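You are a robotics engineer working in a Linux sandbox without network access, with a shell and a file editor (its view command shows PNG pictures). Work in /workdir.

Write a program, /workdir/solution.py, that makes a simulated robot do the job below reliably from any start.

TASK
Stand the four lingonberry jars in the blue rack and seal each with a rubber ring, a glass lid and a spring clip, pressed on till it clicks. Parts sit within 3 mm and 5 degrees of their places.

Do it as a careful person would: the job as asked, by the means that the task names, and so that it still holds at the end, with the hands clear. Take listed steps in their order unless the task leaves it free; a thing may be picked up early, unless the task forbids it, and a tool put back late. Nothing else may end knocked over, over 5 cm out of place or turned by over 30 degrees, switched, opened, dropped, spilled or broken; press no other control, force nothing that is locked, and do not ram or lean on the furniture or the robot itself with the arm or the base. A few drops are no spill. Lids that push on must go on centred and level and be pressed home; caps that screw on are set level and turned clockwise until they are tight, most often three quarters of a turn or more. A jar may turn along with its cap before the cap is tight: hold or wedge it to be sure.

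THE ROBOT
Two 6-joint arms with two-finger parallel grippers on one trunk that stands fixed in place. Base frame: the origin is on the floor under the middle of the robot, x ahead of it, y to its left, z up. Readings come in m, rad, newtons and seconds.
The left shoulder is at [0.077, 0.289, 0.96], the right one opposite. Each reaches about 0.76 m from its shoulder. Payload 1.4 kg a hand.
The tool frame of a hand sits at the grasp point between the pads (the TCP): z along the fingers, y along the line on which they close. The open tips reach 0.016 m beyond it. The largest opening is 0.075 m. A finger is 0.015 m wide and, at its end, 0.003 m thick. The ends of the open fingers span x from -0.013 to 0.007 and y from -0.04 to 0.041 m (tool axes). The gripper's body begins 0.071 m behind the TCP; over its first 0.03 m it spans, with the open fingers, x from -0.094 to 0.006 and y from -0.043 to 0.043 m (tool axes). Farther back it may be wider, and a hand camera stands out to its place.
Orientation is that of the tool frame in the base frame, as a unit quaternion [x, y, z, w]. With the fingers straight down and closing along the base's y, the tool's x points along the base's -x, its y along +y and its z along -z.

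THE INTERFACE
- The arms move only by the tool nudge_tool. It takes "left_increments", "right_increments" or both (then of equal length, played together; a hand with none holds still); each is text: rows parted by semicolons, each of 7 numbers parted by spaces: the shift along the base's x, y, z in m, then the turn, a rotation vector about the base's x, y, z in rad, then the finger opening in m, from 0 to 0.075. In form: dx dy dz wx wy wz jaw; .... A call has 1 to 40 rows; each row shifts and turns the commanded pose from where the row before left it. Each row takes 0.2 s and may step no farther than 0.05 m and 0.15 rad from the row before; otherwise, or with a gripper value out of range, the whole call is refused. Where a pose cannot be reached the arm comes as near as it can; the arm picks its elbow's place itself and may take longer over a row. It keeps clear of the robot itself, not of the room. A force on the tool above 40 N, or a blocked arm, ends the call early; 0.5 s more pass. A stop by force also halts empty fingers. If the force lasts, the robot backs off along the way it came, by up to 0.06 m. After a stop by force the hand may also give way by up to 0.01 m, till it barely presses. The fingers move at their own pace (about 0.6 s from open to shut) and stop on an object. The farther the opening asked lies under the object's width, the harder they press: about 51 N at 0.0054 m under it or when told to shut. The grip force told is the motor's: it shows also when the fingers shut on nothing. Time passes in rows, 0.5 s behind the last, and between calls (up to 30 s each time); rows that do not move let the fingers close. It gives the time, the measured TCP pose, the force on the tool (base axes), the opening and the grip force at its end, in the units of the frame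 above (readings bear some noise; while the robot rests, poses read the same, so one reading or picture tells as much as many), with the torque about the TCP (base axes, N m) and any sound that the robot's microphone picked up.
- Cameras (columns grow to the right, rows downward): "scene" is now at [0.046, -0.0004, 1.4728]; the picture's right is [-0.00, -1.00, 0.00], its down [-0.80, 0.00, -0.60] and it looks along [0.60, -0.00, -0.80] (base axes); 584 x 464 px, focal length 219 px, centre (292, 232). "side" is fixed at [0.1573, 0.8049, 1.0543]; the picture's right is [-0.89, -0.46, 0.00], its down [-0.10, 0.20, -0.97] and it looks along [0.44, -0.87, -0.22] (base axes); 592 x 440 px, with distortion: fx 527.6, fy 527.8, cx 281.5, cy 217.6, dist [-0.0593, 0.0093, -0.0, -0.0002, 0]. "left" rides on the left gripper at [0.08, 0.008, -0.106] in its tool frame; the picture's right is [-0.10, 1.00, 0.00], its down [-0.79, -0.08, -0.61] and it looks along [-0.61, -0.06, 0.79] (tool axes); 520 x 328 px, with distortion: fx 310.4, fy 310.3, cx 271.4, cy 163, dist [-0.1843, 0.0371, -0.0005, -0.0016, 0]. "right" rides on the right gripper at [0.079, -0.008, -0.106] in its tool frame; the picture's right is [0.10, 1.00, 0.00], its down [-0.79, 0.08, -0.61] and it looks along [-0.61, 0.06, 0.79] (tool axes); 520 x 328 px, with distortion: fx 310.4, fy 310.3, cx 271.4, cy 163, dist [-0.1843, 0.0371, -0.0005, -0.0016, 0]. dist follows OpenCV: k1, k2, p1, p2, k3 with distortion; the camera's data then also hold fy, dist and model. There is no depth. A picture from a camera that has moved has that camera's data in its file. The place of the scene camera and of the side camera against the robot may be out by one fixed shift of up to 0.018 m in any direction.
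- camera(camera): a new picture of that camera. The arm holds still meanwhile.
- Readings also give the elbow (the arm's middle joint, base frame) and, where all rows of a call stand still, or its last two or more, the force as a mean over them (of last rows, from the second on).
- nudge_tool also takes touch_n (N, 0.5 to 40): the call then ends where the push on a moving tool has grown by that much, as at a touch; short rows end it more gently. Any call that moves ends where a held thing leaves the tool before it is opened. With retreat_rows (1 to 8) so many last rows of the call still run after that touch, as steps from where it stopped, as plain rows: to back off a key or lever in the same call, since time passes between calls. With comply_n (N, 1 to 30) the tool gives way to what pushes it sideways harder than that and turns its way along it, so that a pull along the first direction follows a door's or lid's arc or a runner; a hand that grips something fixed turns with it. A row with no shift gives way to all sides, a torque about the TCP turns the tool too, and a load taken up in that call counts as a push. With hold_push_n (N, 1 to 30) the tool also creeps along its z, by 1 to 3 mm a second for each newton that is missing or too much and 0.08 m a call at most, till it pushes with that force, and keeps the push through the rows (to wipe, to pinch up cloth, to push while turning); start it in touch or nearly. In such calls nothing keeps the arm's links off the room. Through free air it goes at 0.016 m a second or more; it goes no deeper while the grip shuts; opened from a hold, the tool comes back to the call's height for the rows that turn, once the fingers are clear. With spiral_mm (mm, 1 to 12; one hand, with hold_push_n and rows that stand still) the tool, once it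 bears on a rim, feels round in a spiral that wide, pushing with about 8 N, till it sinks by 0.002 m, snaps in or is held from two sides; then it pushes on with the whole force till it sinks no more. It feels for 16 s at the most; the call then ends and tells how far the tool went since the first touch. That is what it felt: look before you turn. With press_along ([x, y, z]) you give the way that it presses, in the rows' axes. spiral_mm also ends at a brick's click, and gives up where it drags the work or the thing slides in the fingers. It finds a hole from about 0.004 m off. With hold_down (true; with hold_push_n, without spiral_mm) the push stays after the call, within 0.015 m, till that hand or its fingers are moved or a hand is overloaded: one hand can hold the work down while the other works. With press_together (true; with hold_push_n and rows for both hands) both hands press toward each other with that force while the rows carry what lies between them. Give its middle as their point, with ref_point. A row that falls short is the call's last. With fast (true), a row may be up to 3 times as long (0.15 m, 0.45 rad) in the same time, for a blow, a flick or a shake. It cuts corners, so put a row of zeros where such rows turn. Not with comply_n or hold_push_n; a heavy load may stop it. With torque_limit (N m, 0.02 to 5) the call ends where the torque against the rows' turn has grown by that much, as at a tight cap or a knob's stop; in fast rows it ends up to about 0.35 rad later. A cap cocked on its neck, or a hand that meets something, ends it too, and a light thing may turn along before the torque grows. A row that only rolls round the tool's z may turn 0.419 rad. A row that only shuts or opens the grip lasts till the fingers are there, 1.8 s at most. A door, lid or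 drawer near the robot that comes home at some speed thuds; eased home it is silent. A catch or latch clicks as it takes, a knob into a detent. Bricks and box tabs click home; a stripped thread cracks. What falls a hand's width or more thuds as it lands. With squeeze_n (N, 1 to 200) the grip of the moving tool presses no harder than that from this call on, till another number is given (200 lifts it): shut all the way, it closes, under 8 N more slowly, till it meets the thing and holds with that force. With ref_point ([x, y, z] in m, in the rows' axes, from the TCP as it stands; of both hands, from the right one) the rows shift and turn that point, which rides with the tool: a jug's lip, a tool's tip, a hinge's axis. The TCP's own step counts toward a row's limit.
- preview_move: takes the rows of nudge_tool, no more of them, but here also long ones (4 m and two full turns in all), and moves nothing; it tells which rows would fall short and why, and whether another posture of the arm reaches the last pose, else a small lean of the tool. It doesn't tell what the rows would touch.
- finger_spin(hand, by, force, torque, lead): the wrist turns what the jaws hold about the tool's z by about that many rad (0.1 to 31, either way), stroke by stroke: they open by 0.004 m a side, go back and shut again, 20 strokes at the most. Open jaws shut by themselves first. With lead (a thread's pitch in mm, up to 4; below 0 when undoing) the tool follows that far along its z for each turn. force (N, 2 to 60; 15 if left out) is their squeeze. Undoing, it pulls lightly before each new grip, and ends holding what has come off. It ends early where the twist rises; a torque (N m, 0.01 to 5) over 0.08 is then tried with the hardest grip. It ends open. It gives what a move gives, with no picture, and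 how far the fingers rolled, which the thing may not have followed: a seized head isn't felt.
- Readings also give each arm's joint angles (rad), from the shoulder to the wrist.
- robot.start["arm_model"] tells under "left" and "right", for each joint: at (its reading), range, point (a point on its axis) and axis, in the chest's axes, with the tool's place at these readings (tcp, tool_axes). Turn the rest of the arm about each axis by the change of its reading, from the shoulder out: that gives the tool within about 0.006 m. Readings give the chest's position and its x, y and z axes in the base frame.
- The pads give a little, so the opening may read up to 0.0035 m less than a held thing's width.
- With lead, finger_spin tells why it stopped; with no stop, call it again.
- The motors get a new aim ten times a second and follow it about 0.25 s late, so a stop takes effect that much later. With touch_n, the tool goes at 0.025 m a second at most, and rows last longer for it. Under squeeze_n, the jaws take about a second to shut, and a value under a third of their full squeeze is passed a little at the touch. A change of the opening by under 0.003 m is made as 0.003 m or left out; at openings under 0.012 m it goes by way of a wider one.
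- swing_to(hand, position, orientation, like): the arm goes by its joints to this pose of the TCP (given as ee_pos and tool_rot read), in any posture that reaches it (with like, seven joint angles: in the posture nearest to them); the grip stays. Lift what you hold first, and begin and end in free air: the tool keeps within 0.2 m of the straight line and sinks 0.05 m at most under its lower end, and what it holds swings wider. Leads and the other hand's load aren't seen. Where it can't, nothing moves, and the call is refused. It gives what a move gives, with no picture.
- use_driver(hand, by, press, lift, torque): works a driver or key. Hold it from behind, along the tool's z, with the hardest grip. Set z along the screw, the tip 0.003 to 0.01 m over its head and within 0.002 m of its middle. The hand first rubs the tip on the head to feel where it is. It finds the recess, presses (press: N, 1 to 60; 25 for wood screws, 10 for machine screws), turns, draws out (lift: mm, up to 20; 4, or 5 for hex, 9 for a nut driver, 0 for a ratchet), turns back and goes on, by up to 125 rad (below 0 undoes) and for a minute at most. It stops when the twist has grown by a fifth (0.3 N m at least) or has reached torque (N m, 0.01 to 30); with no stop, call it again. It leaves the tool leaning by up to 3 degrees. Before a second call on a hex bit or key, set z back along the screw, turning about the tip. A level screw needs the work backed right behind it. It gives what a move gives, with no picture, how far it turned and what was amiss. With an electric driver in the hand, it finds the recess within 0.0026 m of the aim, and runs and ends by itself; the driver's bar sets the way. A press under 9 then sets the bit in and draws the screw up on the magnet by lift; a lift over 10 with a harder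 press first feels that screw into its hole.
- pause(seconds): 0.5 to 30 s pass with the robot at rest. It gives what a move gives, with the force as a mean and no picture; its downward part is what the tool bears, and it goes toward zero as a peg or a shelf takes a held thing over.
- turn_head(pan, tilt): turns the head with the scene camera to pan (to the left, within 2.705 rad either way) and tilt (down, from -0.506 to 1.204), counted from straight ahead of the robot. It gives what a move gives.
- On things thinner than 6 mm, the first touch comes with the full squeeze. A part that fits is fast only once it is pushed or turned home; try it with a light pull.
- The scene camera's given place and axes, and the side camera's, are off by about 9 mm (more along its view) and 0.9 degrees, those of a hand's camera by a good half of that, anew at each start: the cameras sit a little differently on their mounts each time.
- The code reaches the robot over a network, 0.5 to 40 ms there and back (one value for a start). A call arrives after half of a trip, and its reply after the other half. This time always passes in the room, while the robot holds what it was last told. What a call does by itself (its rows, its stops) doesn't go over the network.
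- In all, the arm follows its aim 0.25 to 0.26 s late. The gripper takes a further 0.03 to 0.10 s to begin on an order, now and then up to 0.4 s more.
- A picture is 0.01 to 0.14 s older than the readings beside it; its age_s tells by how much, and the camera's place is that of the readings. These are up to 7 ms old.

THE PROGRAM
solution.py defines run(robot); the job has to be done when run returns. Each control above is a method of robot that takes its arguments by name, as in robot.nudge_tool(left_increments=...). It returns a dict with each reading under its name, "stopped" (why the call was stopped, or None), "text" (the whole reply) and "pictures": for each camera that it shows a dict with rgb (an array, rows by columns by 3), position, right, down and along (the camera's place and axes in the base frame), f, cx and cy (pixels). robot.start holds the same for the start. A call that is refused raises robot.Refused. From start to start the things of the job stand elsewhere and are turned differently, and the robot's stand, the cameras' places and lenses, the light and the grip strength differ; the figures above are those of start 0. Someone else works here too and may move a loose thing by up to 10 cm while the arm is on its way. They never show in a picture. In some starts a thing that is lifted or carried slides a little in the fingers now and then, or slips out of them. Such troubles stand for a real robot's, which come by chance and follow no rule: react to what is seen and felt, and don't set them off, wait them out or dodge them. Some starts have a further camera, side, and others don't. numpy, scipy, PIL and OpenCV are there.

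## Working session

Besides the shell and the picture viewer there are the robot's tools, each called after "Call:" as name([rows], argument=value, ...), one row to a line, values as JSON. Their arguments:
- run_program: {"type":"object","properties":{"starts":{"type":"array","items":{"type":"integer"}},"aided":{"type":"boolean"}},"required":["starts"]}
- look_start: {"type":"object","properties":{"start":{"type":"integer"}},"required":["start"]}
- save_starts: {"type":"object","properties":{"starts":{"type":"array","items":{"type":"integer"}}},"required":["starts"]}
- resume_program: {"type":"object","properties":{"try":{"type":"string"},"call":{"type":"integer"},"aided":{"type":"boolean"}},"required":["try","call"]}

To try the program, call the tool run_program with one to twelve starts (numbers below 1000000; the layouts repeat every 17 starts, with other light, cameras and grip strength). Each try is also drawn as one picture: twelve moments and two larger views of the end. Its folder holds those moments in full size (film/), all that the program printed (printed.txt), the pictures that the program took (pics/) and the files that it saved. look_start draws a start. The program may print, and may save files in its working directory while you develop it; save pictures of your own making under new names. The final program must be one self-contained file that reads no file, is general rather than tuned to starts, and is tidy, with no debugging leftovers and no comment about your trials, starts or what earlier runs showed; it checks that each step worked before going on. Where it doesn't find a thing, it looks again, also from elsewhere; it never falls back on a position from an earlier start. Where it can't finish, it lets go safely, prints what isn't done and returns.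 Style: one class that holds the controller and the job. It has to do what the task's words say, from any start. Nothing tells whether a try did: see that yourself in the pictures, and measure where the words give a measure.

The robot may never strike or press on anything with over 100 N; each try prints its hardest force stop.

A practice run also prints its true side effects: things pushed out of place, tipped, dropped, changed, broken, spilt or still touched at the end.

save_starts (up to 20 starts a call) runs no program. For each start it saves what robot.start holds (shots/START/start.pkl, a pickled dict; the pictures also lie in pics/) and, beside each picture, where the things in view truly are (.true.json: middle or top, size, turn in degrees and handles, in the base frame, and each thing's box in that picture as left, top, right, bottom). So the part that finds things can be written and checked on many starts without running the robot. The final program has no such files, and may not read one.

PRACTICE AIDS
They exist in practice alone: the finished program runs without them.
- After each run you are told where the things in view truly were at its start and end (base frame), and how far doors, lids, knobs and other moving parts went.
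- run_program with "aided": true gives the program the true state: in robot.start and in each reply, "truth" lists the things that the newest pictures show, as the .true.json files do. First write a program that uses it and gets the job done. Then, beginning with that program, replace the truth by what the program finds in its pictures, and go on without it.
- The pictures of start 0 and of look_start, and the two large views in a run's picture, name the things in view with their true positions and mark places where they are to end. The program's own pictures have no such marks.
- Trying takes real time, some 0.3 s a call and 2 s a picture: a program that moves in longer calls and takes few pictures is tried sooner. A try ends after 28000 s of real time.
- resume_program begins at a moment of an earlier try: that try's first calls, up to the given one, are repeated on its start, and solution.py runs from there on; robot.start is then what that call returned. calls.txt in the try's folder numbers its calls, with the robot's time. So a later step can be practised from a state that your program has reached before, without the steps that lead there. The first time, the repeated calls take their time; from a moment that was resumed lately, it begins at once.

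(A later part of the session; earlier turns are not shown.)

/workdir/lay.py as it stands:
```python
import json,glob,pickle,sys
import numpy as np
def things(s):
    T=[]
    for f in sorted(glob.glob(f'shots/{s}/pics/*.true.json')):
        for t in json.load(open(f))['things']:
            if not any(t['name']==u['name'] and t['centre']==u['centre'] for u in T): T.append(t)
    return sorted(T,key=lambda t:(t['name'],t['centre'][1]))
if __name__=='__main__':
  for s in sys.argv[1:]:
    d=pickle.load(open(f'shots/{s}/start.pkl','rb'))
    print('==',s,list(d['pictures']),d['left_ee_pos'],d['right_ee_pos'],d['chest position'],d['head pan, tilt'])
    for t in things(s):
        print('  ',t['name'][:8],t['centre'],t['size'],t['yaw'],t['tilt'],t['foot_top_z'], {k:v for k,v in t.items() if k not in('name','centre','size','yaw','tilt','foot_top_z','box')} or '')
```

```bash
cd /workdir; cat > dev.py <<'E'
"""development helpers: recorder and simple absolute moves"""
import numpy as np, pickle, time
from scipy.spatial.transform import Rotation as Rot
DOWN=np.diag([-1.,1,-1])
def ori(yaw=0,pitch=0,roll=0):
    return Rot.from_euler('ZYX',[yaw,pitch,roll],degrees=True).as_matrix()@DOWN
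class Rec:
    def __init__(s,robot):
        s._r=robot; s.start=robot.start; s.Refused=robot.Refused; s.log=[('start',{},robot.start)]
    def __getattr__(s,name):
        f=getattr(s._r,name)
        def g(**k):
            r=f(**k); s.log.append((name,k,r)); return r
        return g
    def save(s,fn='log.pkl'): pickle.dump(s.log,open(fn,'wb'))
class Bot:
    def __init__(s,robot):
        s.r=robot; s.last=robot.start; s.jaw={h:robot.start[h+'_gripper_width'] for h in('left','right')}
        s.jaw={h:min(v,0.075) for h,v in s.jaw.items()}
    def pose(s,h): return np.array(s.last[h+'_ee_pos']),Rot.from_quat(s.last[h+'_tool_rot']).as_matrix()
    def rel(s,h,d=(0,0,0),w=(0,0,0),jaw=None,step=0.04,n=None,tail=0,**k):
        if jaw is not None: s.jaw[h]=jaw
        d=np.array(d,float); w=np.array(w,float)
        n=n or int(max(1,np.ceil(np.linalg.norm(d)/step),np.ceil(np.linalg.norm(w)/0.14)))
        row=' '.join(f'{v:.6f}' for v in [*(d/n),*(w/n),s.jaw[h]])
        z=f'0 0 0 0 0 0 {s.jaw[h]:.5f}'
        s.last=s.r.nudge_tool(**{h+'_increments':';'.join([row]*n+[z]*tail)},**k); return s.last
    def to(s,h,p,R=None,**k):
        p0,R0=s.pose(h)
        w=Rot.from_matrix(R@R0.T).as_rotvec() if R is not None else np.zeros(3)
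        return s.rel(h,np.array(p)-p0,w,**k)
    def show(s,h,tag=''):
        r=s.last; p,R=s.pose(h)
        print(tag,r['time_s'],np.round(p,4),np.round(Rot.from_matrix(R@DOWN).as_euler('ZYX',degrees=True),1),'F',r[h+'_contact_force'],'w',r[h+'_gripper_width'],r[h+'_grasp_force'],r['stopped'] or '',flush=True)
    def cam(s,c):
        r=s.r.camera(camera=c); return r
E
cat > solution.py <<'E'
import sys; sys.path.insert(0,'/workdir')
from dev import *
def run(robot):
    rec=Rec(robot); b=Bot(rec)
    try:
        rk=np.array([t for t in robot.start['truth'] if 'rack' in t['name']][0]['centre'])
        r=b.cam('left'); print(r['text'],list(r))
        print(rec.preview_move(left_increments='0.5 0 0 0 0 0 0.075'))
        print(rec.preview_move(left_increments='0.05 0 0 0 0 0 0.075'))
        for h,sg in(('left',1),('right',-1)):
            P=[(-0.03,0,0.97,0,0,0),(-0.0,0,0.92,0,0,0),(0,0,0.87,0,0,0),(-0.05,0.05,0.87,0,0,0),(-0.05,-0.05,0.87,0,0,0),(0.02,0.05,0.87,-30*sg,0,0),(0,0,0.9,-60*sg,0,0),(0,0,0.9,-90*sg,0,0),(0,0,0.9,30*sg,0,0),(-0.02,0,0.9,0,20,0),(0.0,0,0.95,0,-20,0),(-0.05,0,0.93,0,0,20),(-0.05,0,0.93,0,0,-20),
               (-0.1,0.15*sg,0.95,0,0,0),(-0.2,0.1*sg,0.95,0,0,0),(-0.1,0.25*sg,0.97,-45*sg,0,0),(-0.1,0.3*sg,0.97,0,0,0),(0.05,0.3*sg,0.97,-45*sg,0,0),(-0.2,0.4*sg,0.97,-45*sg,0,0)]
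            for dx,dy,z,ya,pi,ro in P:
                b.to(h,(rk[0]+dx,rk[1]+dy,z),ori(ya,pi,ro),tail=1); b.show(h)
                b.cam(h)
            b.to(h,(0.25,0.5*sg,1.0),ori())
        b.cam('scene')
    finally: rec.save()
E
```

```text
(no output)
```

Call:
run_program(starts=[0], aided=true)

```text
start 0: the program ran to its end; ended at 48 s after 82 calls; force stops 0; side effects: none; picture: runs/004_start0/film.png
truly, at the start (base frame, m): preserving rack middle [0.513, -0.068, 0.759], turned -87.0 degrees; lingonberry jar middle [0.678, 0.33, 0.768], turned 80.0 degrees; rubber ring middle [0.56, 0.13, 0.767], turned -90.0 degrees; glass lid middle [0.64, 0.208, 0.746], turned -118.0 degrees; lingonberry jar middle [0.636, -0.449, 0.776], turned 135.0 degrees; rubber ring middle [0.551, -0.249, 0.767], turned -87.0 degrees; glass lid middle [0.578, -0.322, 0.756], turned 74.0 degrees; lingonberry jar middle [0.392, 0.347, 0.786], turned -90.0 degrees; rubber ring middle [0.39, 0.13, 0.767], turned -90.0 degrees; glass lid middle [0.475, 0.33, 0.756], turned -90.0 degrees; lingonberry jar middle [0.393, -0.459, 0.786], turned -87.0 degrees; rubber ring middle [0.381, -0.259, 0.767], turned -87.0 degrees; glass lid middle [0.478, -0.454, 0.756], turned -87.0 degrees; spring clip middle [0.468, 0.217, 0.772], turned 122.0 degrees; spring clip middle [0.472, -0.251, 0.772], turned -62.0 degrees; spring clip middle [0.359, 0.205, 0.77], turned -115.0 degrees
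truly, at the end (base frame, m): preserving rack middle [0.513, -0.068, 0.759], turned -87.0 degrees; lingonberry jar middle [0.678, 0.33, 0.768], turned 80.0 degrees; rubber ring middle [0.56, 0.13, 0.767], turned -90.0 degrees; glass lid middle [0.64, 0.208, 0.746], turned -118.0 degrees; lingonberry jar middle [0.636, -0.449, 0.776], turned 135.0 degrees; rubber ring middle [0.551, -0.249, 0.767], turned -87.0 degrees; glass lid middle [0.578, -0.322, 0.756], turned 74.0 degrees; lingonberry jar middle [0.392, 0.347, 0.786], turned -90.0 degrees; rubber ring middle [0.39, 0.13, 0.767], turned -90.0 degrees; glass lid middle [0.475, 0.33, 0.756], turned -90.0 degrees; lingonberry jar middle [0.393, -0.459, 0.786], turned -87.0 degrees; rubber ring middle [0.381, -0.259, 0.767], turned -87.0 degrees; glass lid middle [0.478, -0.454, 0.756], turned -87.0 degrees; spring clip middle [0.468, 0.217, 0.772], turned 122.0 degrees; spring clip middle [0.472, -0.251, 0.772], turned -62.0 degrees; spring clip middle [0.359, 0.205, 0.77], turned -115.0 degrees
3.6, 2.5, -0.1] w 0.0751 0.1 
 7.5 [0.4146 0.0106 0.9226] [-3.  -1.4 -1.5] F [-3.3, 3.0, -1.4] w 0.0751 0.1 
 8.3 [0.4146 0.0105 0.9225] [-3.  -1.4 -1.5] F [-3.2, 3.8, -0.5] w 0.0751 0.0 
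 9.0 [0.418  0.0079 0.9215] [-2.6 -1.9 -1.7] F [-4.0, 3.3, -1.3] w 0.0751 0.0 
 9.8 [0.4177 0.0066 0.9201] [-2.8 -2.2 -1.6] F [1.7, -0.1, 0.9] w 0.0751 0.1 
 10.5 [ 4.232e-01 -5.000e-04  9.230e-01] [-2.6 -2.8 -3.1] F [-3.0, 2.7, -0.5] w 0.0751 0.0 
 11.8 [0.4093 0.0792 0.93  ] [0.6 2.2 0.4] F [-3.4, 0.7, -4.4] w 0.0751 0.1 
 13.2 [0.3143 0.0337 0.961 ] [-0.5 -0.8 -0.5] F [3.7, -2.6, 1.6] w 0.0751 0.0 
 15.2 [0.4143 0.181  0.976 ] [-44.6  -1.2   0.6] F [0.5, -1.6, 0.5] w 0.0751 0.0 
 17.2 [0.4124 0.2324 0.9639] [-0.7  1.1 -0.1] F [4.0, -0.3, 1.1] w 0.0751 0.2 
 18.3 [0.4526 0.2322 0.9696] [-12.2  -0.5  -0.5] F [-13.5, 1.6, -5.4] w 0.0751 0.1 
 20.1 [0.3176 0.3292 0.9696] [-45.    0.7  -0.5] F [3.9, -1.3, 1.5] w 0.0751 0.0 
 24.3 [ 0.4312 -0.1618  0.9772] [-0.  -1.4  0.9] F [-7.0, -3.0, -2.9] w 0.0751 0.0 
 25.1 [ 0.4367 -0.1548  0.971 ] [-0.  -1.1  0.8] F [-6.5, -2.4, -3.9] w 0.0751 0.1 
 26.0 [ 0.4597 -0.1272  0.9395] [-0.  -1.1  0.9] F [-2.5, -1.2, -1.6] w 0.0751 0.0 
 27.2 [ 0.4591 -0.0743  0.9055] [ 0.2 -0.7  0.8] F [-6.6, -3.8, -1.9] w 0.0751 0.1 
 28.3 [ 0.4573 -0.116   0.8587] [-0.3  2.1 -1.3] F [3.0, 1.5, -0.3] w 0.0751 0.1 
 29.5 [ 0.4972 -0.0858  0.8712] [ 7.4 -4.1  0.8] F [-8.6, -4.4, -0.9] w 0.0751 0.1 
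 30.3 [ 0.4844 -0.0908  0.8563] [11.1 -0.3 -0.5] F [10.1, 3.9, -1.7] w 0.0751 0.0 
 31.0 [ 0.4896 -0.0876  0.8645] [14.8 -2.3 -0.1] F [-4.0, -2.2, -2.0] w 0.0751 0.2 
 31.8 [ 0.4866 -0.0871  0.8636] [12.5 -1.6 -0.2] F [-5.5, -4.3, -2.4] w 0.0751 0.0 
 32.5 [ 0.4885 -0.0862  0.8661] [12.3 -2.3 -0. ] F [3.4, 1.5, -1.0] w 0.0751 0.1 
 33.9 [ 0.5048 -0.071   0.9514] [  0.1 -17.2  -0.4] F [4.9, 1.1, 0.4] w 0.0751 0.2 
 35.4 [ 0.4614 -0.0666  0.9258] [-0.7  0.5 19. ] F [10.7, 4.9, 3.1] w 0.0751 0.2 
 36.4 [ 0.4643 -0.068   0.9388] [-0.  -2.   9.3] F [-10.4, -5.7, -4.3] w 0.0751 0.1 
 37.9 [ 0.4102 -0.2155  0.9413] [-0.5  2.1 -0.7] F [8.9, 2.9, 2.9] w 0.0751 0.0 
 39.2 [ 0.315  -0.1716  0.9542] [ 0.1 -0.2 -0.1] F [3.7, 1.2, 1.8] w 0.0751 0.0 
 41.2 [ 0.4129 -0.3164  0.9713] [44.4 -1.2 -0.9] F [-6.1, 0.1, -3.0] w 0.0751 0.0 
 43.1 [ 0.4142 -0.3689  0.9694] [ 1.1 -0.6  0.1] F [-7.5, 1.2, -2.4] w 0.0751 0.0 
 44.1 [ 0.4523 -0.3725  0.9704] [11.8 -0.4  0.1] F [-10.4, 1.5, -4.6] w 0.0751 0.0 
 45.8 [ 0.3119 -0.4627  0.9639] [45.4  0.7  1.4] F [2.8, -1.1, 0.9] w 0.0751 0.0
```

```bash
cd /workdir; head -c 2500 runs/004_start0/printed.txt; python3 - <<'E'
import pickle
L=pickle.load(open('runs/004_start0/log.pkl','rb'))
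for n,k,r in L[4:22]:
    if n=='nudge_tool': print(r['left_joint angles'], r['left_ee_pos'], [l for l in r['text'].split('\n') if not l.startswith(('left_','right_','time','chest','head'))])
E
```

```text
taken ['stopped', 'text', 'taken', 'truth', 'pictures']
{'stopped': None, 'text': 'left hand would fall short: row 1 (row 1: joint 4 at its end (1 is at the shoulder); short by 0.386 m and 0.0 rad; no clear posture reaches the last pose from here)', 'left hand would fall short': 'row 1 (row 1: joint 4 at its end (1 is at the shoulder); short by 0.386 m and 0.0 rad; no clear posture reaches the last pose from here)', 'truth': [{'name': 'preserving rack', 'centre': [0.513, -0.068, 0.759], 'size': [0.22, 0.22, 0.039], 'yaw': -87.0, 'tilt': 0, 'foot_top_z': [0.74, 0.779]}, {'name': 'lingonberry jar', 'centre': [0.678, 0.33, 0.768], 'size': [0.058, 0.058, 0.073], 'yaw': 80.0, 'tilt': 87, 'foot_top_z': [0.726, 0.81]}, {'name': 'rubber ring', 'centre': [0.56, 0.13, 0.767], 'size': [0.058, 0.058, 0.003], 'yaw': -90.0, 'tilt': 0, 'foot_top_z': [0.766, 0.769]}, {'name': 'glass lid', 'centre': [0.64, 0.208, 0.746], 'size': [0.056, 0.056, 0.013], 'yaw': -118.0, 'tilt': 0, 'foot_top_z': [0.74, 0.753]}, {'name': 'lingonberry jar', 'centre': [0.636, -0.449, 0.776], 'size': [0.058, 0.058, 0.073], 'yaw': 135.0, 'tilt': 0, 'foot_top_z': [0.74, 0.813]}, {'name': 'rubber ring', 'centre': [0.551, -0.249, 0.767], 'size': [0.058, 0.058, 0.003], 'yaw': -87.0, 'tilt': 0, 'foot_top_z': [0.766, 0.769]}, {'name': 'glass lid', 'centre': [0.578, -0.322, 0.756], 'size': [0.056, 0.056, 0.013], 'yaw': 74.0, 'tilt': 0, 'foot_top_z': [0.75, 0.763]}, {'name': 'lingonberry jar', 'centre': [0.392, 0.347, 0.786], 'size': [0.058, 0.058, 0.073], 'yaw': -90.0, 'tilt': 0, 'foot_top_z': [0.75, 0.823]}, {'name':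 'rubber ring', 'centre': [0.39, 0.13, 0.767], 'size': [0.058, 0.058, 0.003], 'yaw': -90.0, 'tilt': 0, 'foot_top_z': [0.766, 0.769]}, {'name': 'glass lid', 'centre': [0.475, 0.33, 0.756], 'size': [0.056, 0.056, 0.013], 'yaw': -90.0, 'tilt': 0, 'foot_top_z': [0.75, 0.763]}, {'name': 'lingonberry jar', 'centre': [0.393, -0.459, 0.786], 'size': [0.058, 0.058, 0.073], 'yaw': -87.0, 'tilt': 0, 'foot_top_z': [0.75, 0.823]}, {'name': 'rubber ring', 'centre': [0.381, -0.259, 0.767], 'size': [0.058, 0.058, 0.003], 'yaw': -87.0, 'tilt': 0, 'foot_top_z': [0.766, 0.769]}, {'name': 'glass lid', 'centre': [0.478, -0.454, 0.756], 'size': [0.056, 0.056, 0.013], 'yaw': -87.0, 'tilt': 0, 'foot_top_z': [0.75, 0.763]}, {'name': 'spring clip', 'centre': [0.468, 0.217, 0.772], 'size': [0.064, 0.056, 0.045], 'yaw': 122.0, 'tilt': 0, 'foot_top_z': [0.75, 0.795]}, {'name': 'spring clip', 'centre': [0.472, -0.251, 0.77[0.618, 0.73, 0.0, 0.88, 1.532, 1.56, 0.614] [0.3764, 0.0425, 0.9671] ['left hand out of reach, approached as far as the arm can: row 3 (row 3: joint 4 at its end (1 is at the shoulder); short by 0.009 m and 0.0 rad)', "left joints allow a turn about the tool's z of: [0.175, -1.396]"]
[0.616, 0.754, 0.0, 0.853, 1.532, 1.559, 0.613] [0.3805, 0.0393, 0.9635] ['left hand out of reach, approached as far as the arm can: row 1 (row 1: joint 4 at its end (1 is at the shoulder); short by 0.032 m and 0.0 rad)', "left joints allow a turn about the tool's z of: [0.175, -1.396]"]
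[0.618, 0.792, 0.0, 0.806, 1.541, 1.56, 0.614] [0.386, 0.035, 0.9584] ['left hand out of reach, approached as far as the arm can: row 1 (row 1: joint 4 at its end (1 is at the shoulder); short by 0.03 m and 0.0 rad)', "left joints allow a turn about the tool's z of: [0.0, -1.396]"]
[0.62, 0.909, 0.0, 0.696, 1.536, 1.56, 0.616] [0.4019, 0.0228, 0.9335] ['left hand out of reach, approached as far as the arm can: row 2 (row 2: joint 4 at its end (1 is at the shoulder); short by 0.033 m and 0.0 rad)', "left joints allow a turn about the tool's z of: [0.0, -1.396]"]
[0.627, 0.958, 0.0, 0.623, 1.541, 1.56, 0.623] [0.4084, 0.0138, 0.9283] ['left hand out of reach, approached as far as the arm can: row 1 (row 1: joint 4 at its end (1 is at the shoulder); short by 0.023 m and 0.0 rad)', "left joints allow a turn about the tool's z of: [0.0, -1.396]"]
[0.627, 0.962, 0.0, 0.62, 1.534, 1.562, 0.618] [0.4106, 0.0129, 0.9277] ['left hand out of reach, approached as far as the arm can: row 1 (row 1: joint 4 at its end (1 is at the shoulder); short by 0.03 m and 0.122 rad)', "left joints allow a turn about the tool's z of: [0.0, -1.396]"]
[0.628, 0.969, 0.0, 0.616, 1.534, 1.562, 0.604] [0.4107, 0.0128, 0.9254] ['left hand out of reach, approached as far as the arm can: row 1 (row 1: joint 4 at its end (1 is at the shoulder); short by 0.016 m and 0.122 rad)', "left joints allow a turn about the tool's z of: [0.0, -1.396]"]
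[0.63, 0.976, 0.0, 0.614, 1.522, 1.564, 0.574] [0.4127, 0.012, 0.9224] ['left hand out of reach, approached as far as the arm can: row 1 (row 1: joint 4 at its end (1 is at the shoulder); short by 0.009 m and 0.105 rad)', "left joints allow a turn about the tool's z of: [0.0, -1.396]"]
[0.628, 0.988, 0.0, 0.588, 1.531, 1.562, 0.576] [0.4146, 0.0106, 0.9226] ['left hand out of reach, approached as far as the arm can: row 1 (row 1: joint 4 at its end (1 is at the shoulder); short by 0.023 m and 0.105 rad)', "left joints allow a turn about the tool's z of: [0.0, -1.396]"]
```

```bash
cd /workdir; cat > kin0.py <<'E'
import numpy as np, pickle
from scipy.spatial.transform import Rotation as Rot
np.set_printoptions(precision=4,suppress=True,linewidth=160)
def fk(m,q):
    R=np.eye(3); t=np.zeros(3); P=[];A=[]
    for i in range(7):
        a=np.array(m['axis'][i]); p=np.array(m['point'][i])
        P.append(R@p+t); A.append(R@a)
        if np.linalg.norm(a)<.5: continue
        r=Rot.from_rotvec(a/np.linalg.norm(a)*(q[i]-m['at'][i])).as_matrix()
        t=R@(p-r@p)+t; R=R@r
    return R@np.array(m['tcp'])+t, R@np.array(m['tool_axes']).T, np.array(P),np.array(A)
if __name__=='__main__':
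  for s in (0,5,9):
    d=pickle.load(open(f'shots/{s}/start.pkl','rb'))
    for h in('left','right'):
        m=d['arm_model'][h]
        p,R,P,A=fk(m,[0,0,0,np.pi/2,np.pi/2,np.pi/2,0])
        print(s,h,p,R.round(3).tolist()); 
        if s==0: print(np.hstack([P,A]))
E
python3 kin0.py; python3 - <<'E'
import cv2,numpy as np,glob
fs=sorted(glob.glob('/workdir/runs/004_start0/pics/*_right.png'))[1:17]
ims=[cv2.imread(f) for f in fs]
cv2.imwrite('/workdir/v/a.png',np.vstack([np.hstack(ims[i*3:i*3+3]) for i in range(1,5)]))
E
```

```text
0 left [0.281  0.3    0.0838] [[-1.0, -0.0, 0.0], [-0.0, 1.0, -0.0], [-0.0, -0.0, -1.0]]
[[ 0.06    0.3    -0.0409  0.      0.     -1.    ]
 [ 0.08    0.2999  0.      0.      1.      0.    ]
 [ 0.08    0.2999  0.      0.      0.      0.    ]
 [ 0.08    0.3     0.264   0.      1.      0.    ]
 [ 0.325   0.3     0.324   0.      1.      0.    ]
 [ 0.3645  0.3     0.25    1.     -0.      0.0001]
 [ 0.325   0.3     0.2147 -0.      0.0001  1.    ]]
0 right [ 0.281  -0.2999  0.0838] [[-1.0, -0.0, 0.0], [-0.0, 1.0, 0.0], [-0.0, 0.0, -1.0]]
[[ 0.06   -0.3    -0.0409  0.      0.      1.    ]
 [ 0.0799 -0.3     0.      0.      1.      0.    ]
 [ 0.0799 -0.3     0.      0.      0.      0.    ]
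 [ 0.08   -0.3     0.264   0.      1.     -0.    ]
 [ 0.325  -0.3     0.3241  0.      1.      0.    ]
 [ 0.3645 -0.3     0.25   -1.      0.     -0.0001]
 [ 0.325  -0.3     0.2148  0.0001  0.0001 -1.    ]]
5 left [0.281  0.3    0.0837] [[-1.0, 0.0, 0.0], [0.0, 1.0, 0.0], [-0.0, 0.0, -1.0]]
5 right [ 0.281  -0.3     0.0838] [[-1.0, 0.0, 0.0], [0.0, 1.0, -0.0], [-0.0, 0.0, -1.0]]
9 left [0.281  0.3    0.0837] [[-1.0, 0.0, 0.0], [0.0, 1.0, -0.0], [-0.0, -0.0, -1.0]]
9 right [ 0.281  -0.2999  0.0838] [[-1.0, 0.0, 0.0], [0.0, 1.0, 0.0], [-0.0, 0.0, -1.0]]
```

View /workdir/v/a.png

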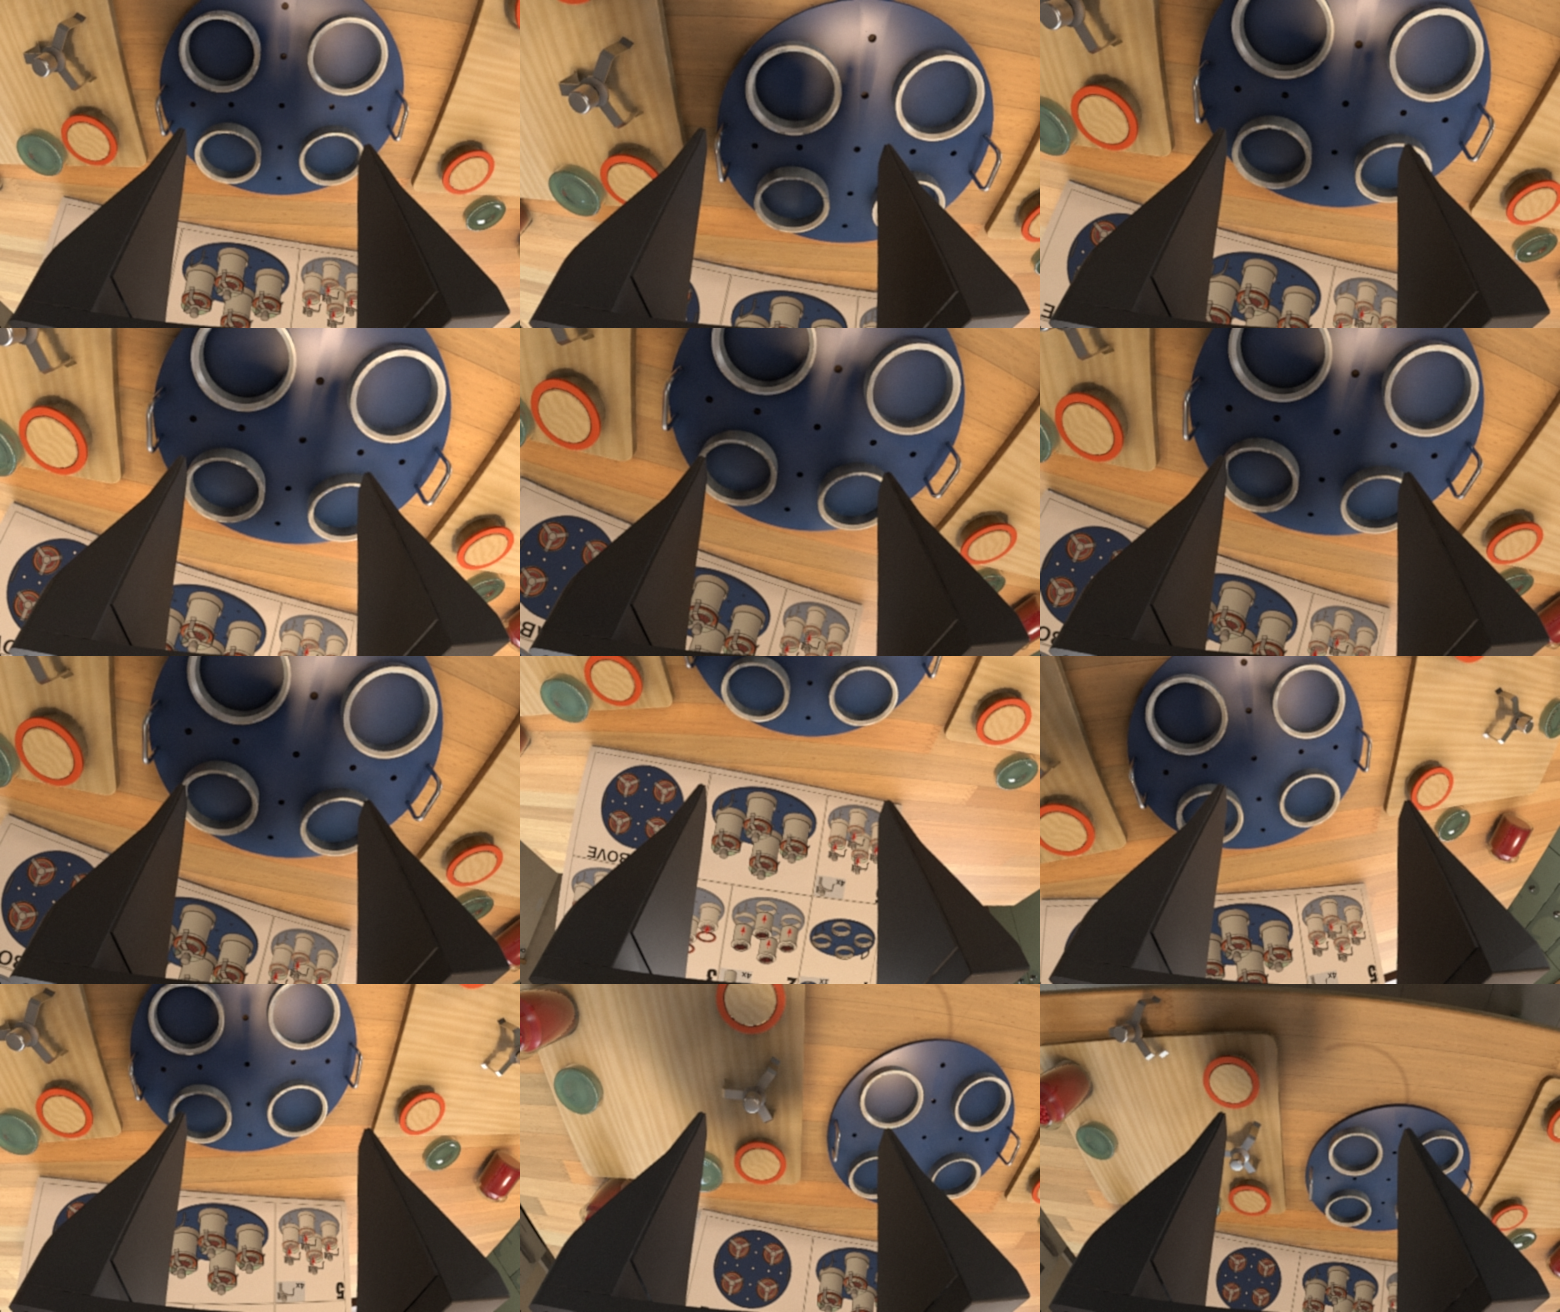

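View /workdir/runs/004_start0/film.png

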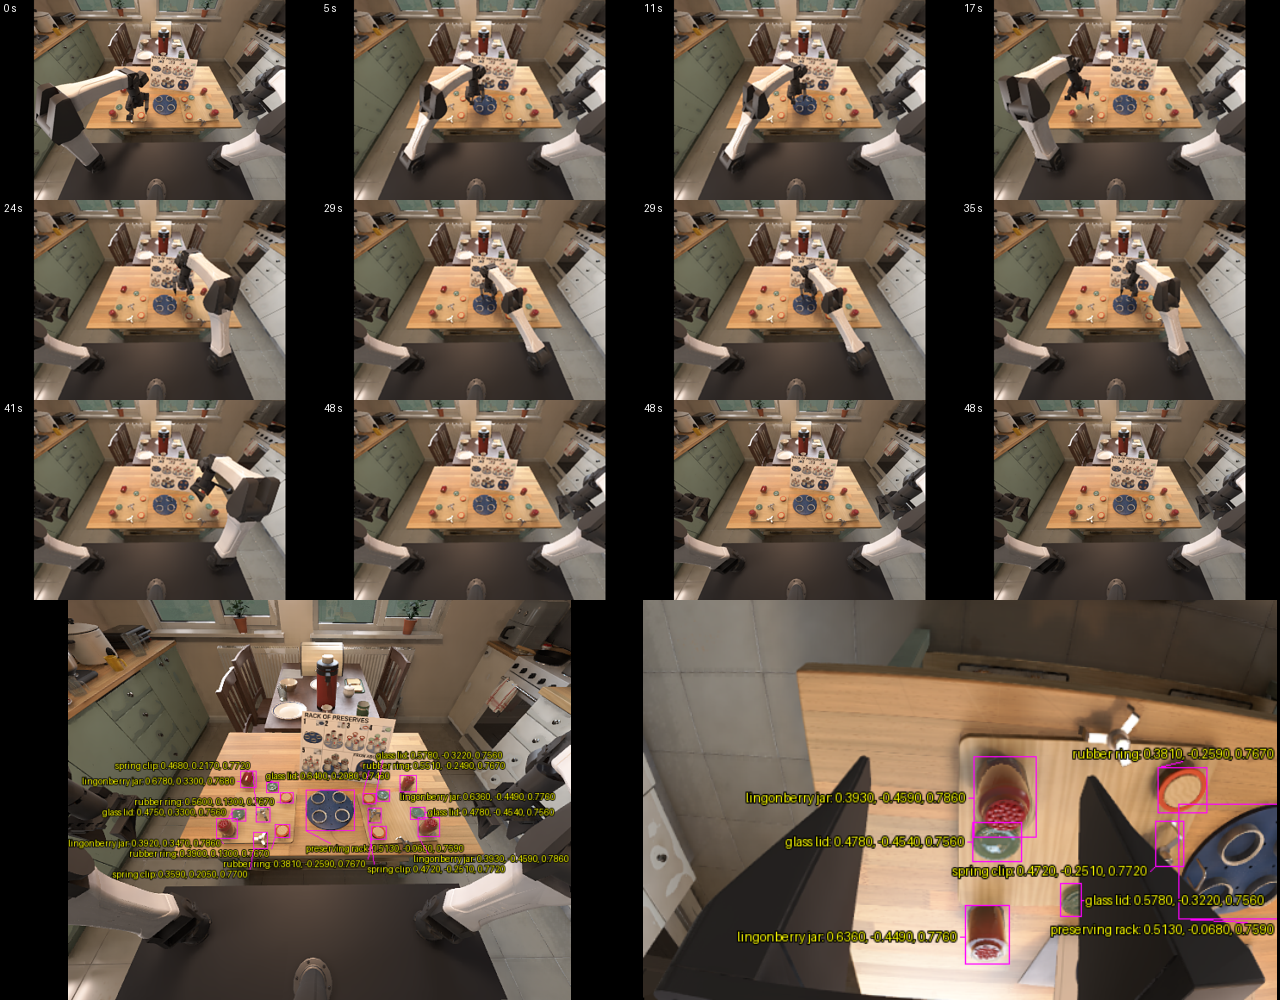

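```bash
cd /workdir; cat > kin1.py <<'E'
import numpy as np
from scipy.spatial.transform import Rotation as Rot
DOWN=np.diag([-1.,1,-1])
def tool(yaw,lean):
    return Rot.from_euler('ZY',[yaw,-lean]).as_matrix()@DOWN
L1=0.264; L2=np.hypot(.245,.06); A2=np.arctan2(.06,.245); L3=0.074; TZ=0.1663; TX=0.044
def ik(h,p,R):
    sg=1 if h=='left' else -1
    W=p-R@np.array([TX,0,TZ])-np.array([0.06,0.3*sg,0.96])
    az=np.arctan2(W[1],W[0]); r=np.hypot(W[0],W[1])
    Rl=Rot.from_euler('z',-az).as_matrix()@R@DOWN   # = Ry(a) Rx(b) Rz(c)
    a,b,c=Rot.from_matrix(Rl).as_euler('YXZ')
    r4=r+L3*np.sin(a)-0.02; z4=W[2]+L3*np.cos(a)
    d=np.hypot(r4,z4)
    cs=(d*d+L1*L1-L2*L2)/(2*d*L1)
    if abs(cs)>1: return None
    e1=np.arctan2(z4,r4)+np.arccos(cs)
    e2=np.arctan2(z4-L1*np.sin(e1),r4-L1*np.cos(e1))
    q1=np.pi/2-e1; s=A2-e2   # forearm pitch down
    q3=np.pi/2+s-q1; q4=np.pi/2+a-s
    return np.array([-sg*az,q1,0,q3,q4,np.pi/2+sg*b,sg*c]),d
def ok(h,p,R,m=0.05):
    s=ik(h,p,R)
    if s is None: return False
    q,d=s
    return d<0.508 and abs(q[4])<1.536-m and abs(q[6])<2.06-m and -1.5<q[1]<2 and .1<q[3]<3 and .1<q[5]<3.05
if __name__=='__main__':
    import pickle
    L=pickle.load(open('runs/004_start0/log.pkl','rb'))
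    for n,k,r in L[4::12]:
        if n=='nudge_tool':
            for h in('left','right'):
                print(np.round(ik(h,np.array(r[h+'_ee_pos']),Rot.from_quat(r[h+'_tool_rot']).as_matrix())[0]-r[h+'_joint angles'],3))
    for z in(0.75,0.82,0.88):
        print('z',z,'max radius; rows lean, cols yaw rel. azimuth')
        ys=range(0,181,15); print('    ',' '.join(f'{y:4d}' for y in ys))
        for lean in(-40,-30,-20,-10,0,10,15,20,25,30,40):
            o=[]
            for y in ys:
                R=tool(np.radians(y),np.radians(lean))
                rs=[r for r in np.arange(.3,.75,.005) if ok('left',np.array([.06+r,.3,z]),R)]
                o.append(max(rs) if rs else 0)
            print(f'{lean:4d}',' '.join(f'{int(v*1000):4d}' for v in o))
E
python3 kin1.py
python3 - <<'E'
import sys; sys.path.insert(0,'/workdir')
from lay import *
for s in range(17):
    T=things(s); o=[]
    for t in T:
        c=np.array(t['centre'][:2])
        if 'rack' in t['name']:
            w=[c+0.07*np.array([np.cos(a),np.sin(a)]) for a in np.radians(t['yaw']+45+90*np.arange(4))]
            o.append('wells '+' '.join(f"{np.hypot(p[0]-.06,p[1]-.3):.2f}/{np.hypot(p[0]-.06,p[1]+.3):.2f}" for p in w))
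        else: o.append(t['name'].split()[-1][0]+f"{np.hypot(c[0]-.06,abs(c[1])-.3):.2f}")
    print(s,' '.join(o))
E
```

```text
[-0.001 -0.001  0.     0.001 -0.     0.001 -0.001]
[-0.001 -0.     0.     0.001  0.    -0.     0.001]
[-0.    -0.002  0.     0.003 -0.001  0.001  0.002]
[-0.  0.  0.  0.  0. -0. -0.]
[-0.001  0.     0.     0.002 -0.002 -0.001 -0.   ]
[-0.  0.  0.  0.  0. -0. -0.]
[ 0.001  0.     0.    -0.     0.     0.001 -0.   ]
[-0.001  0.     0.    -0.     0.    -0.     0.001]
z 0.75 max radius; rows lean, cols yaw rel. azimuth
        0   15   30   45   60   75   90  105  120  135  150  165  180
 -40  300  305  320  345  390  440  490  545  600  310    0    0    0
 -30  350  355  370  395  425  460  500  545  590    0    0    0    0
 -20  400  405  415  430  455  480  510  545  575    0    0    0    0
 -10  440  445  450  460  475  495  520  540  565    0    0    0    0
   0  480  480  485  495  500  510  525  535  470    0    0    0    0
  10  525  525  525  525  525  525  525  525    0    0    0    0    0
  15  545  545  540  540  535  530  525  520    0    0    0    0    0
  20  565  565  560  555  545  535  525  510    0    0    0    0    0
  25  585  585  580  570  555  540  520  505    0    0    0    0    0
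  30  605  605  595  580  565  540  520  495    0    0    0    0    0
  40  645  640  630  610  580  545  510    0    0    0    0    0    0
z 0.82 max radius; rows lean, cols yaw rel. azimuth
        0   15   30   45   60   75   90  105  120  135  150  165  180
 -40    0    0    0  315  365  425  490  545  600  310    0    0    0
 -30  320  325  340  370  405  455  500  540  585    0    0    0    0
 -20  375  380  395  415  445  475  505  540  570    0    0    0    0
 -10  430  435  440  455  470  490  510  535  555    0    0    0    0
   0  470  475  475  485  490  500  515  525  470    0    0    0    0
  10  515  515  515  515  515  515  515  515    0    0    0    0    0
  15  535  535  530  530  525  520  515  510    0    0    0    0    0
  20  555  555  550  545  535  525  515  505    0    0    0    0    0
  25  580  575  570  560  545  530  510  495    0    0    0    0    0
  30  600  595  590  575  555  535  510  480    0    0    0    0    0
  40  640  635  625  605  575  540  505    0    0    0    0    0    0
z 0.88 max radius; rows lean, cols yaw rel. azimuth
        0   15   30   45   60   75   90  105  120  135  150  165  180
 -40    0    0    0    0  315  385  470  535  590  310    0    0    0
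 -30    0    0    0  325  365  425  485  530  575    0    0    0    0
 -20  335  340  355  380  410  450  490  525  560    0    0    0    0
 -10  400  400  410  425  445  470  495  520  540    0    0    0    0
   0  455  455  460  465  475  485  500  510  470    0    0    0    0
  10  495  495  495  495  495  500  500  495    0    0    0    0    0
  15  520  515  515  510  510  505  500  485    0    0    0    0    0
  20  540  540  535  530  520  510  495  475    0    0    0    0    0
  25  565  560  555  545  530  515  495  460    0    0    0    0    0
  30  585  580  575  560  540  515  490  445    0    0    0    0    0
  40  630  625  610  590  560  525  480    0    0    0    0    0    0
0 l0.45 l0.52 l0.59 l0.42 j0.37 j0.59 j0.62 j0.34 wells 0.65/0.54 0.59/0.57 0.51/0.49 0.58/0.44 r0.32 r0.49 r0.53 r0.37 c0.41 c0.31 c0.42
1 l0.33 l0.44 l0.33 l0.44 j0.43 j0.23 j0.42 j0.35 wells 0.53/0.44 0.48/0.51 0.39/0.45 0.45/0.37 r0.41 r0.25 r0.42 r0.26 c0.34 c0.34 c0.22
2 l0.41 l0.57 l0.49 l0.46 j0.34 j0.51 j0.36 j0.54 wells 0.49/0.53 0.46/0.61 0.36/0.56 0.40/0.47 r0.54 r0.39 r0.49 r0.32 c0.39 c0.41 c0.32
3 l0.30 l0.51 l0.44 l0.36 j0.25 j0.39 j0.27 j0.49 wells 0.50/0.49 0.44/0.55 0.36/0.48 0.43/0.41 r0.26 r0.41 r0.25 r0.41 c0.32 c0.33 c0.25
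4 l0.50 l0.44 l0.48 l0.21 j0.28 j0.33 j0.52 j0.24 wells 0.55/0.43 0.48/0.49 0.41/0.41 0.49/0.35 r0.24 r0.41 r0.43 r0.29 c0.41 c0.36 c0.32
5 l0.33 l0.31 l0.39 l0.32 j0.26 j0.48 j0.24 j0.44 wells 0.44/0.35 0.37/0.43 0.30/0.38 0.38/0.29 r0.36 r0.21 r0.22 r0.38 c0.29 c0.30 c0.19
6 l0.40 l0.36 l0.47 l0.34 j0.38 j0.48 j0.25 j0.54 wells 0.48/0.41 0.55/0.34 0.62/0.43 0.56/0.48 r0.26 r0.43 r0.34 r0.48 c0.56 c0.41 c0.29
7 l0.42 l0.50 l0.52 l0.46 j0.30 j0.60 j0.35 j0.63 wells 0.40/0.52 0.44/0.44 0.53/0.51 0.49/0.58 r0.52 r0.36 r0.50 r0.34 c0.52 c0.43 c0.40
8 l0.33 l0.42 l0.38 l0.34 j0.26 j0.51 j0.43 j0.23 wells 0.53/0.45 0.46/0.50 0.39/0.43 0.47/0.37 r0.23 r0.39 r0.42 r0.26 c0.32 c0.33 c0.18
9 l0.47 l0.56 l0.57 l0.42 j0.40 j0.61 j0.55 j0.29 wells 0.66/0.48 0.60/0.52 0.52/0.44 0.58/0.39 r0.32 r0.49 r0.55 r0.40 c0.48 c0.48 c0.40
10 l0.51 l0.61 l0.53 l0.42 j0.46 j0.61 j0.54 j0.33 wells 0.66/0.52 0.60/0.55 0.52/0.47 0.59/0.42 r0.50 r0.33 r0.54 r0.39 c0.49 c0.47 c0.41
11 l0.42 l0.33 l0.40 l0.33 j0.45 j0.24 j0.51 j0.20 wells 0.58/0.44 0.51/0.48 0.44/0.40 0.52/0.35 r0.40 r0.24 r0.43 r0.29 c0.33 c0.36 c0.22
12 l0.34 l0.45 l0.51 l0.32 j0.24 j0.50 j0.40 j0.23 wells 0.57/0.43 0.51/0.49 0.43/0.42 0.51/0.35 r0.39 r0.23 r0.43 r0.29 c0.32 c0.35 c0.19
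13 l0.38 l0.49 l0.57 l0.37 j0.57 j0.27 j0.25 j0.45 wells 0.59/0.48 0.53/0.53 0.45/0.44 0.53/0.39 r0.26 r0.43 r0.48 r0.33 c0.35 c0.35 c0.27
14 l0.46 l0.44 l0.56 l0.41 j0.53 j0.32 j0.50 j0.35 wells 0.55/0.41 0.62/0.50 0.56/0.55 0.48/0.47 r0.34 r0.51 r0.38 r0.53 c0.43 c0.41 c0.30
15 l0.61 l0.44 l0.60 l0.44 j0.33 j0.50 j0.52 j0.36 wells 0.58/0.57 0.54/0.63 0.44/0.56 0.50/0.49 r0.52 r0.36 r0.48 r0.31 c0.45 c0.40 c0.31
16 l0.58 l0.50 l0.53 l0.25 j0.41 j0.47 j0.42 j0.45 wells 0.58/0.46 0.52/0.51 0.44/0.44 0.51/0.37 r0.45 r0.28 r0.48 r0.33 c0.37 c0.42 c0.29
```

```bash
cd /workdir; cat > dev.py <<'E'
"""development helpers: recorder and simple absolute moves"""
import numpy as np, pickle, time
from scipy.spatial.transform import Rotation as Rot
from kin1 import *
np.set_printoptions(precision=4,suppress=True,linewidth=170)
def fk(h,q):
    sg=1 if h=='left' else -1
    s=q[1]+q[3]-np.pi/2; a=s+q[4]-np.pi/2
    r=0.02+L1*np.sin(q[1])+L2*np.cos(A2-s)-L3*np.sin(a); z=L1*np.cos(q[1])+L2*np.sin(A2-s)-L3*np.cos(a)
    az=-sg*q[0]
    R=Rot.from_euler('z',az).as_matrix()@Rot.from_euler('YXZ',[a,sg*(q[5]-np.pi/2),sg*q[6]]).as_matrix()@DOWN
    return np.array([.06+r*np.cos(az),.3*sg+r*np.sin(az),.96+z])+R@np.array([TX,0,TZ]),R
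class Rec:
    def __init__(s,robot):
        s._r=robot; s.start=robot.start; s.Refused=robot.Refused; s.log=[('start',{},robot.start)]
    def __getattr__(s,name):
        f=getattr(s._r,name)
        def g(**k):
            r=f(**k); s.log.append((name,k,r)); return r
        return g
    def save(s,fn='log.pkl'): pickle.dump(s.log,open(fn,'wb'))
def azim(h,p): return np.arctan2(p[1]-(.3 if h=='left' else -.3),p[0]-.06)
class Bot:
    def __init__(s,robot):
        s.r=robot; s.last=robot.start; s.jaw={h:min(.075,robot.start[h+'_gripper_width']) for h in('left','right')}
        s.cmd={h:s.pose(h) for h in s.jaw}
    def pose(s,h): return np.array(s.last[h+'_ee_pos']),Rot.from_quat(s.last[h+'_tool_rot']).as_matrix()
    def play(s,h,poses,jaw=None,tail=0,**k):
        if jaw is not None: s.jaw[h]=jaw
        rows=[]; p0,R0=s.cmd[h]
        for p,R in list(poses)+[poses[-1]]*tail:
            rows.append(' '.join(f'{v:.6f}' for v in [*(p-p0),*Rot.from_matrix(R@R0.T).as_rotvec(),s.jaw[h]])); p0,R0=p,R
        for i in range(0,len(rows),40):
            s.last=s.r.nudge_tool(**{h+'_increments':';'.join(rows[i:i+40])},**k)
        s.cmd[h]=(p0,R0); s.last['cmd']=dict(s.cmd)
        odd=[l for l in s.last['text'].split('\n') if not l.startswith(('left_','right_','time','chest','head','left joints','right joints'))]
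        if odd: print('   !',odd)
        if s.last['stopped']: s.cmd[h]=s.pose(h)
        return s.last
    def toq(s,h,q,step=0.04,**k):
        q0=ik(h,*s.cmd[h])[0]
        for n in range(1,200):
            P=[fk(h,q0+(q-q0)*i/n) for i in range(n+1)]
            if all(np.linalg.norm(a[0]-b[0])<step and Rot.from_matrix(a[1]@b[1].T).magnitude()<0.14 for a,b in zip(P,P[1:])): break
        return s.play(h,P[1:],**k)
    def to(s,h,p,R,**k):
        p=np.array(p,float)
        if not ok(h,p,R,0.02): print('unreachable',h,p); return None
        return s.toq(h,ik(h,p,R)[0],**k)
    def line(s,h,p=None,R=None,d=None,step=0.03,**k):
        p0,R0=s.cmd[h]; p=p0+np.array(d) if d is not None else (p0 if p is None else np.array(p,float)); R=R0 if R is None else R
        w=Rot.from_matrix(R@R0.T).as_rotvec()
        n=int(max(1,np.ceil(np.linalg.norm(p-p0)/step),np.ceil(np.linalg.norm(w)/0.14)))
        return s.play(h,[(p0+(p-p0)*i/n,Rot.from_rotvec(w*i/n).as_matrix()@R0) for i in range(1,n+1)],**k)
    def show(s,h,tag=''):
        r=s.last; p,R=s.pose(h)
        print(tag,r['time_s'],np.round(p,4),np.round(Rot.from_matrix(R@DOWN).as_euler('ZYX',degrees=True),1),'lag',np.round((s.cmd[h][0]-p)*1000,1),'F',r[h+'_contact_force'],'w',r[h+'_gripper_width'],r[h+'_grasp_force'],r['stopped'] or '',flush=True)
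    def cam(s,c): return s.r.camera(camera=c)
E
cat > solution.py <<'E'
import sys; sys.path.insert(0,'/workdir')
from dev import *
def run(robot):
    rec=Rec(robot); b=Bot(rec); rng=np.random.default_rng(1)
    try:
        rk=np.array([t for t in robot.start['truth'] if 'rack' in t['name']][0]['centre'])
        b.to('right',(0.25,-0.5,1.0),tool(0,0))
        for h,sg in(('left',1),('right',-1)):
            n=0
            while n<26:
                ya=rng.uniform(-1.9,1.9); le=rng.uniform(-.5,.6)
                R=tool(azim(h,rk)+ya,le)
                dist=rng.uniform(.2,.36)
                along=R@np.array([-.61,0,.79]); down=R@np.array([-.79,0,-.61])
                v=along-0.25*down
                c=rk-dist*v/np.linalg.norm(v)+rng.normal(0,.015,3)
                p=c-R@np.array([.08,0,-.106])
                if p[2]<(.92 if p[0]<rk[0] else .96) or c[2]<.92 or p[0]>rk[0]+.03 or p[0]<.24 or c[0]<.2 or not ok(h,p,R,.1): continue
                n+=1
                b.to(h,p,R,tail=1); b.show(h); b.cam(h)
            if h=='left':
                for p,le in(((.5,.1,.92),.4),((.3,.25,.92),0)):
                    b.to(h,p,tool(azim(h,p),le)); q=ik(h,*b.cmd[h])[0]
                    for d in [1]*5+[-1]*8+[1]*3:
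                        q=q+d*np.array([.003,.003,0,-.004,.005,.005,.005]); b.toq(h,q)
            b.to(h,(0.25,0.5*sg,1.0),tool(0,0))
        b.cam('scene')
    finally: rec.save()
E
python3 -c "
from dev import *
q=np.array([.3,.5,0,1.2,1.1,1.3,.7])
for h in('left','right'): print(ik(h,*fk(h,q))[0]-q)"
```

```text
[-0. -0.  0.  0. -0.  0. -0.]
[-0. -0.  0.  0. -0.  0. -0.]
```

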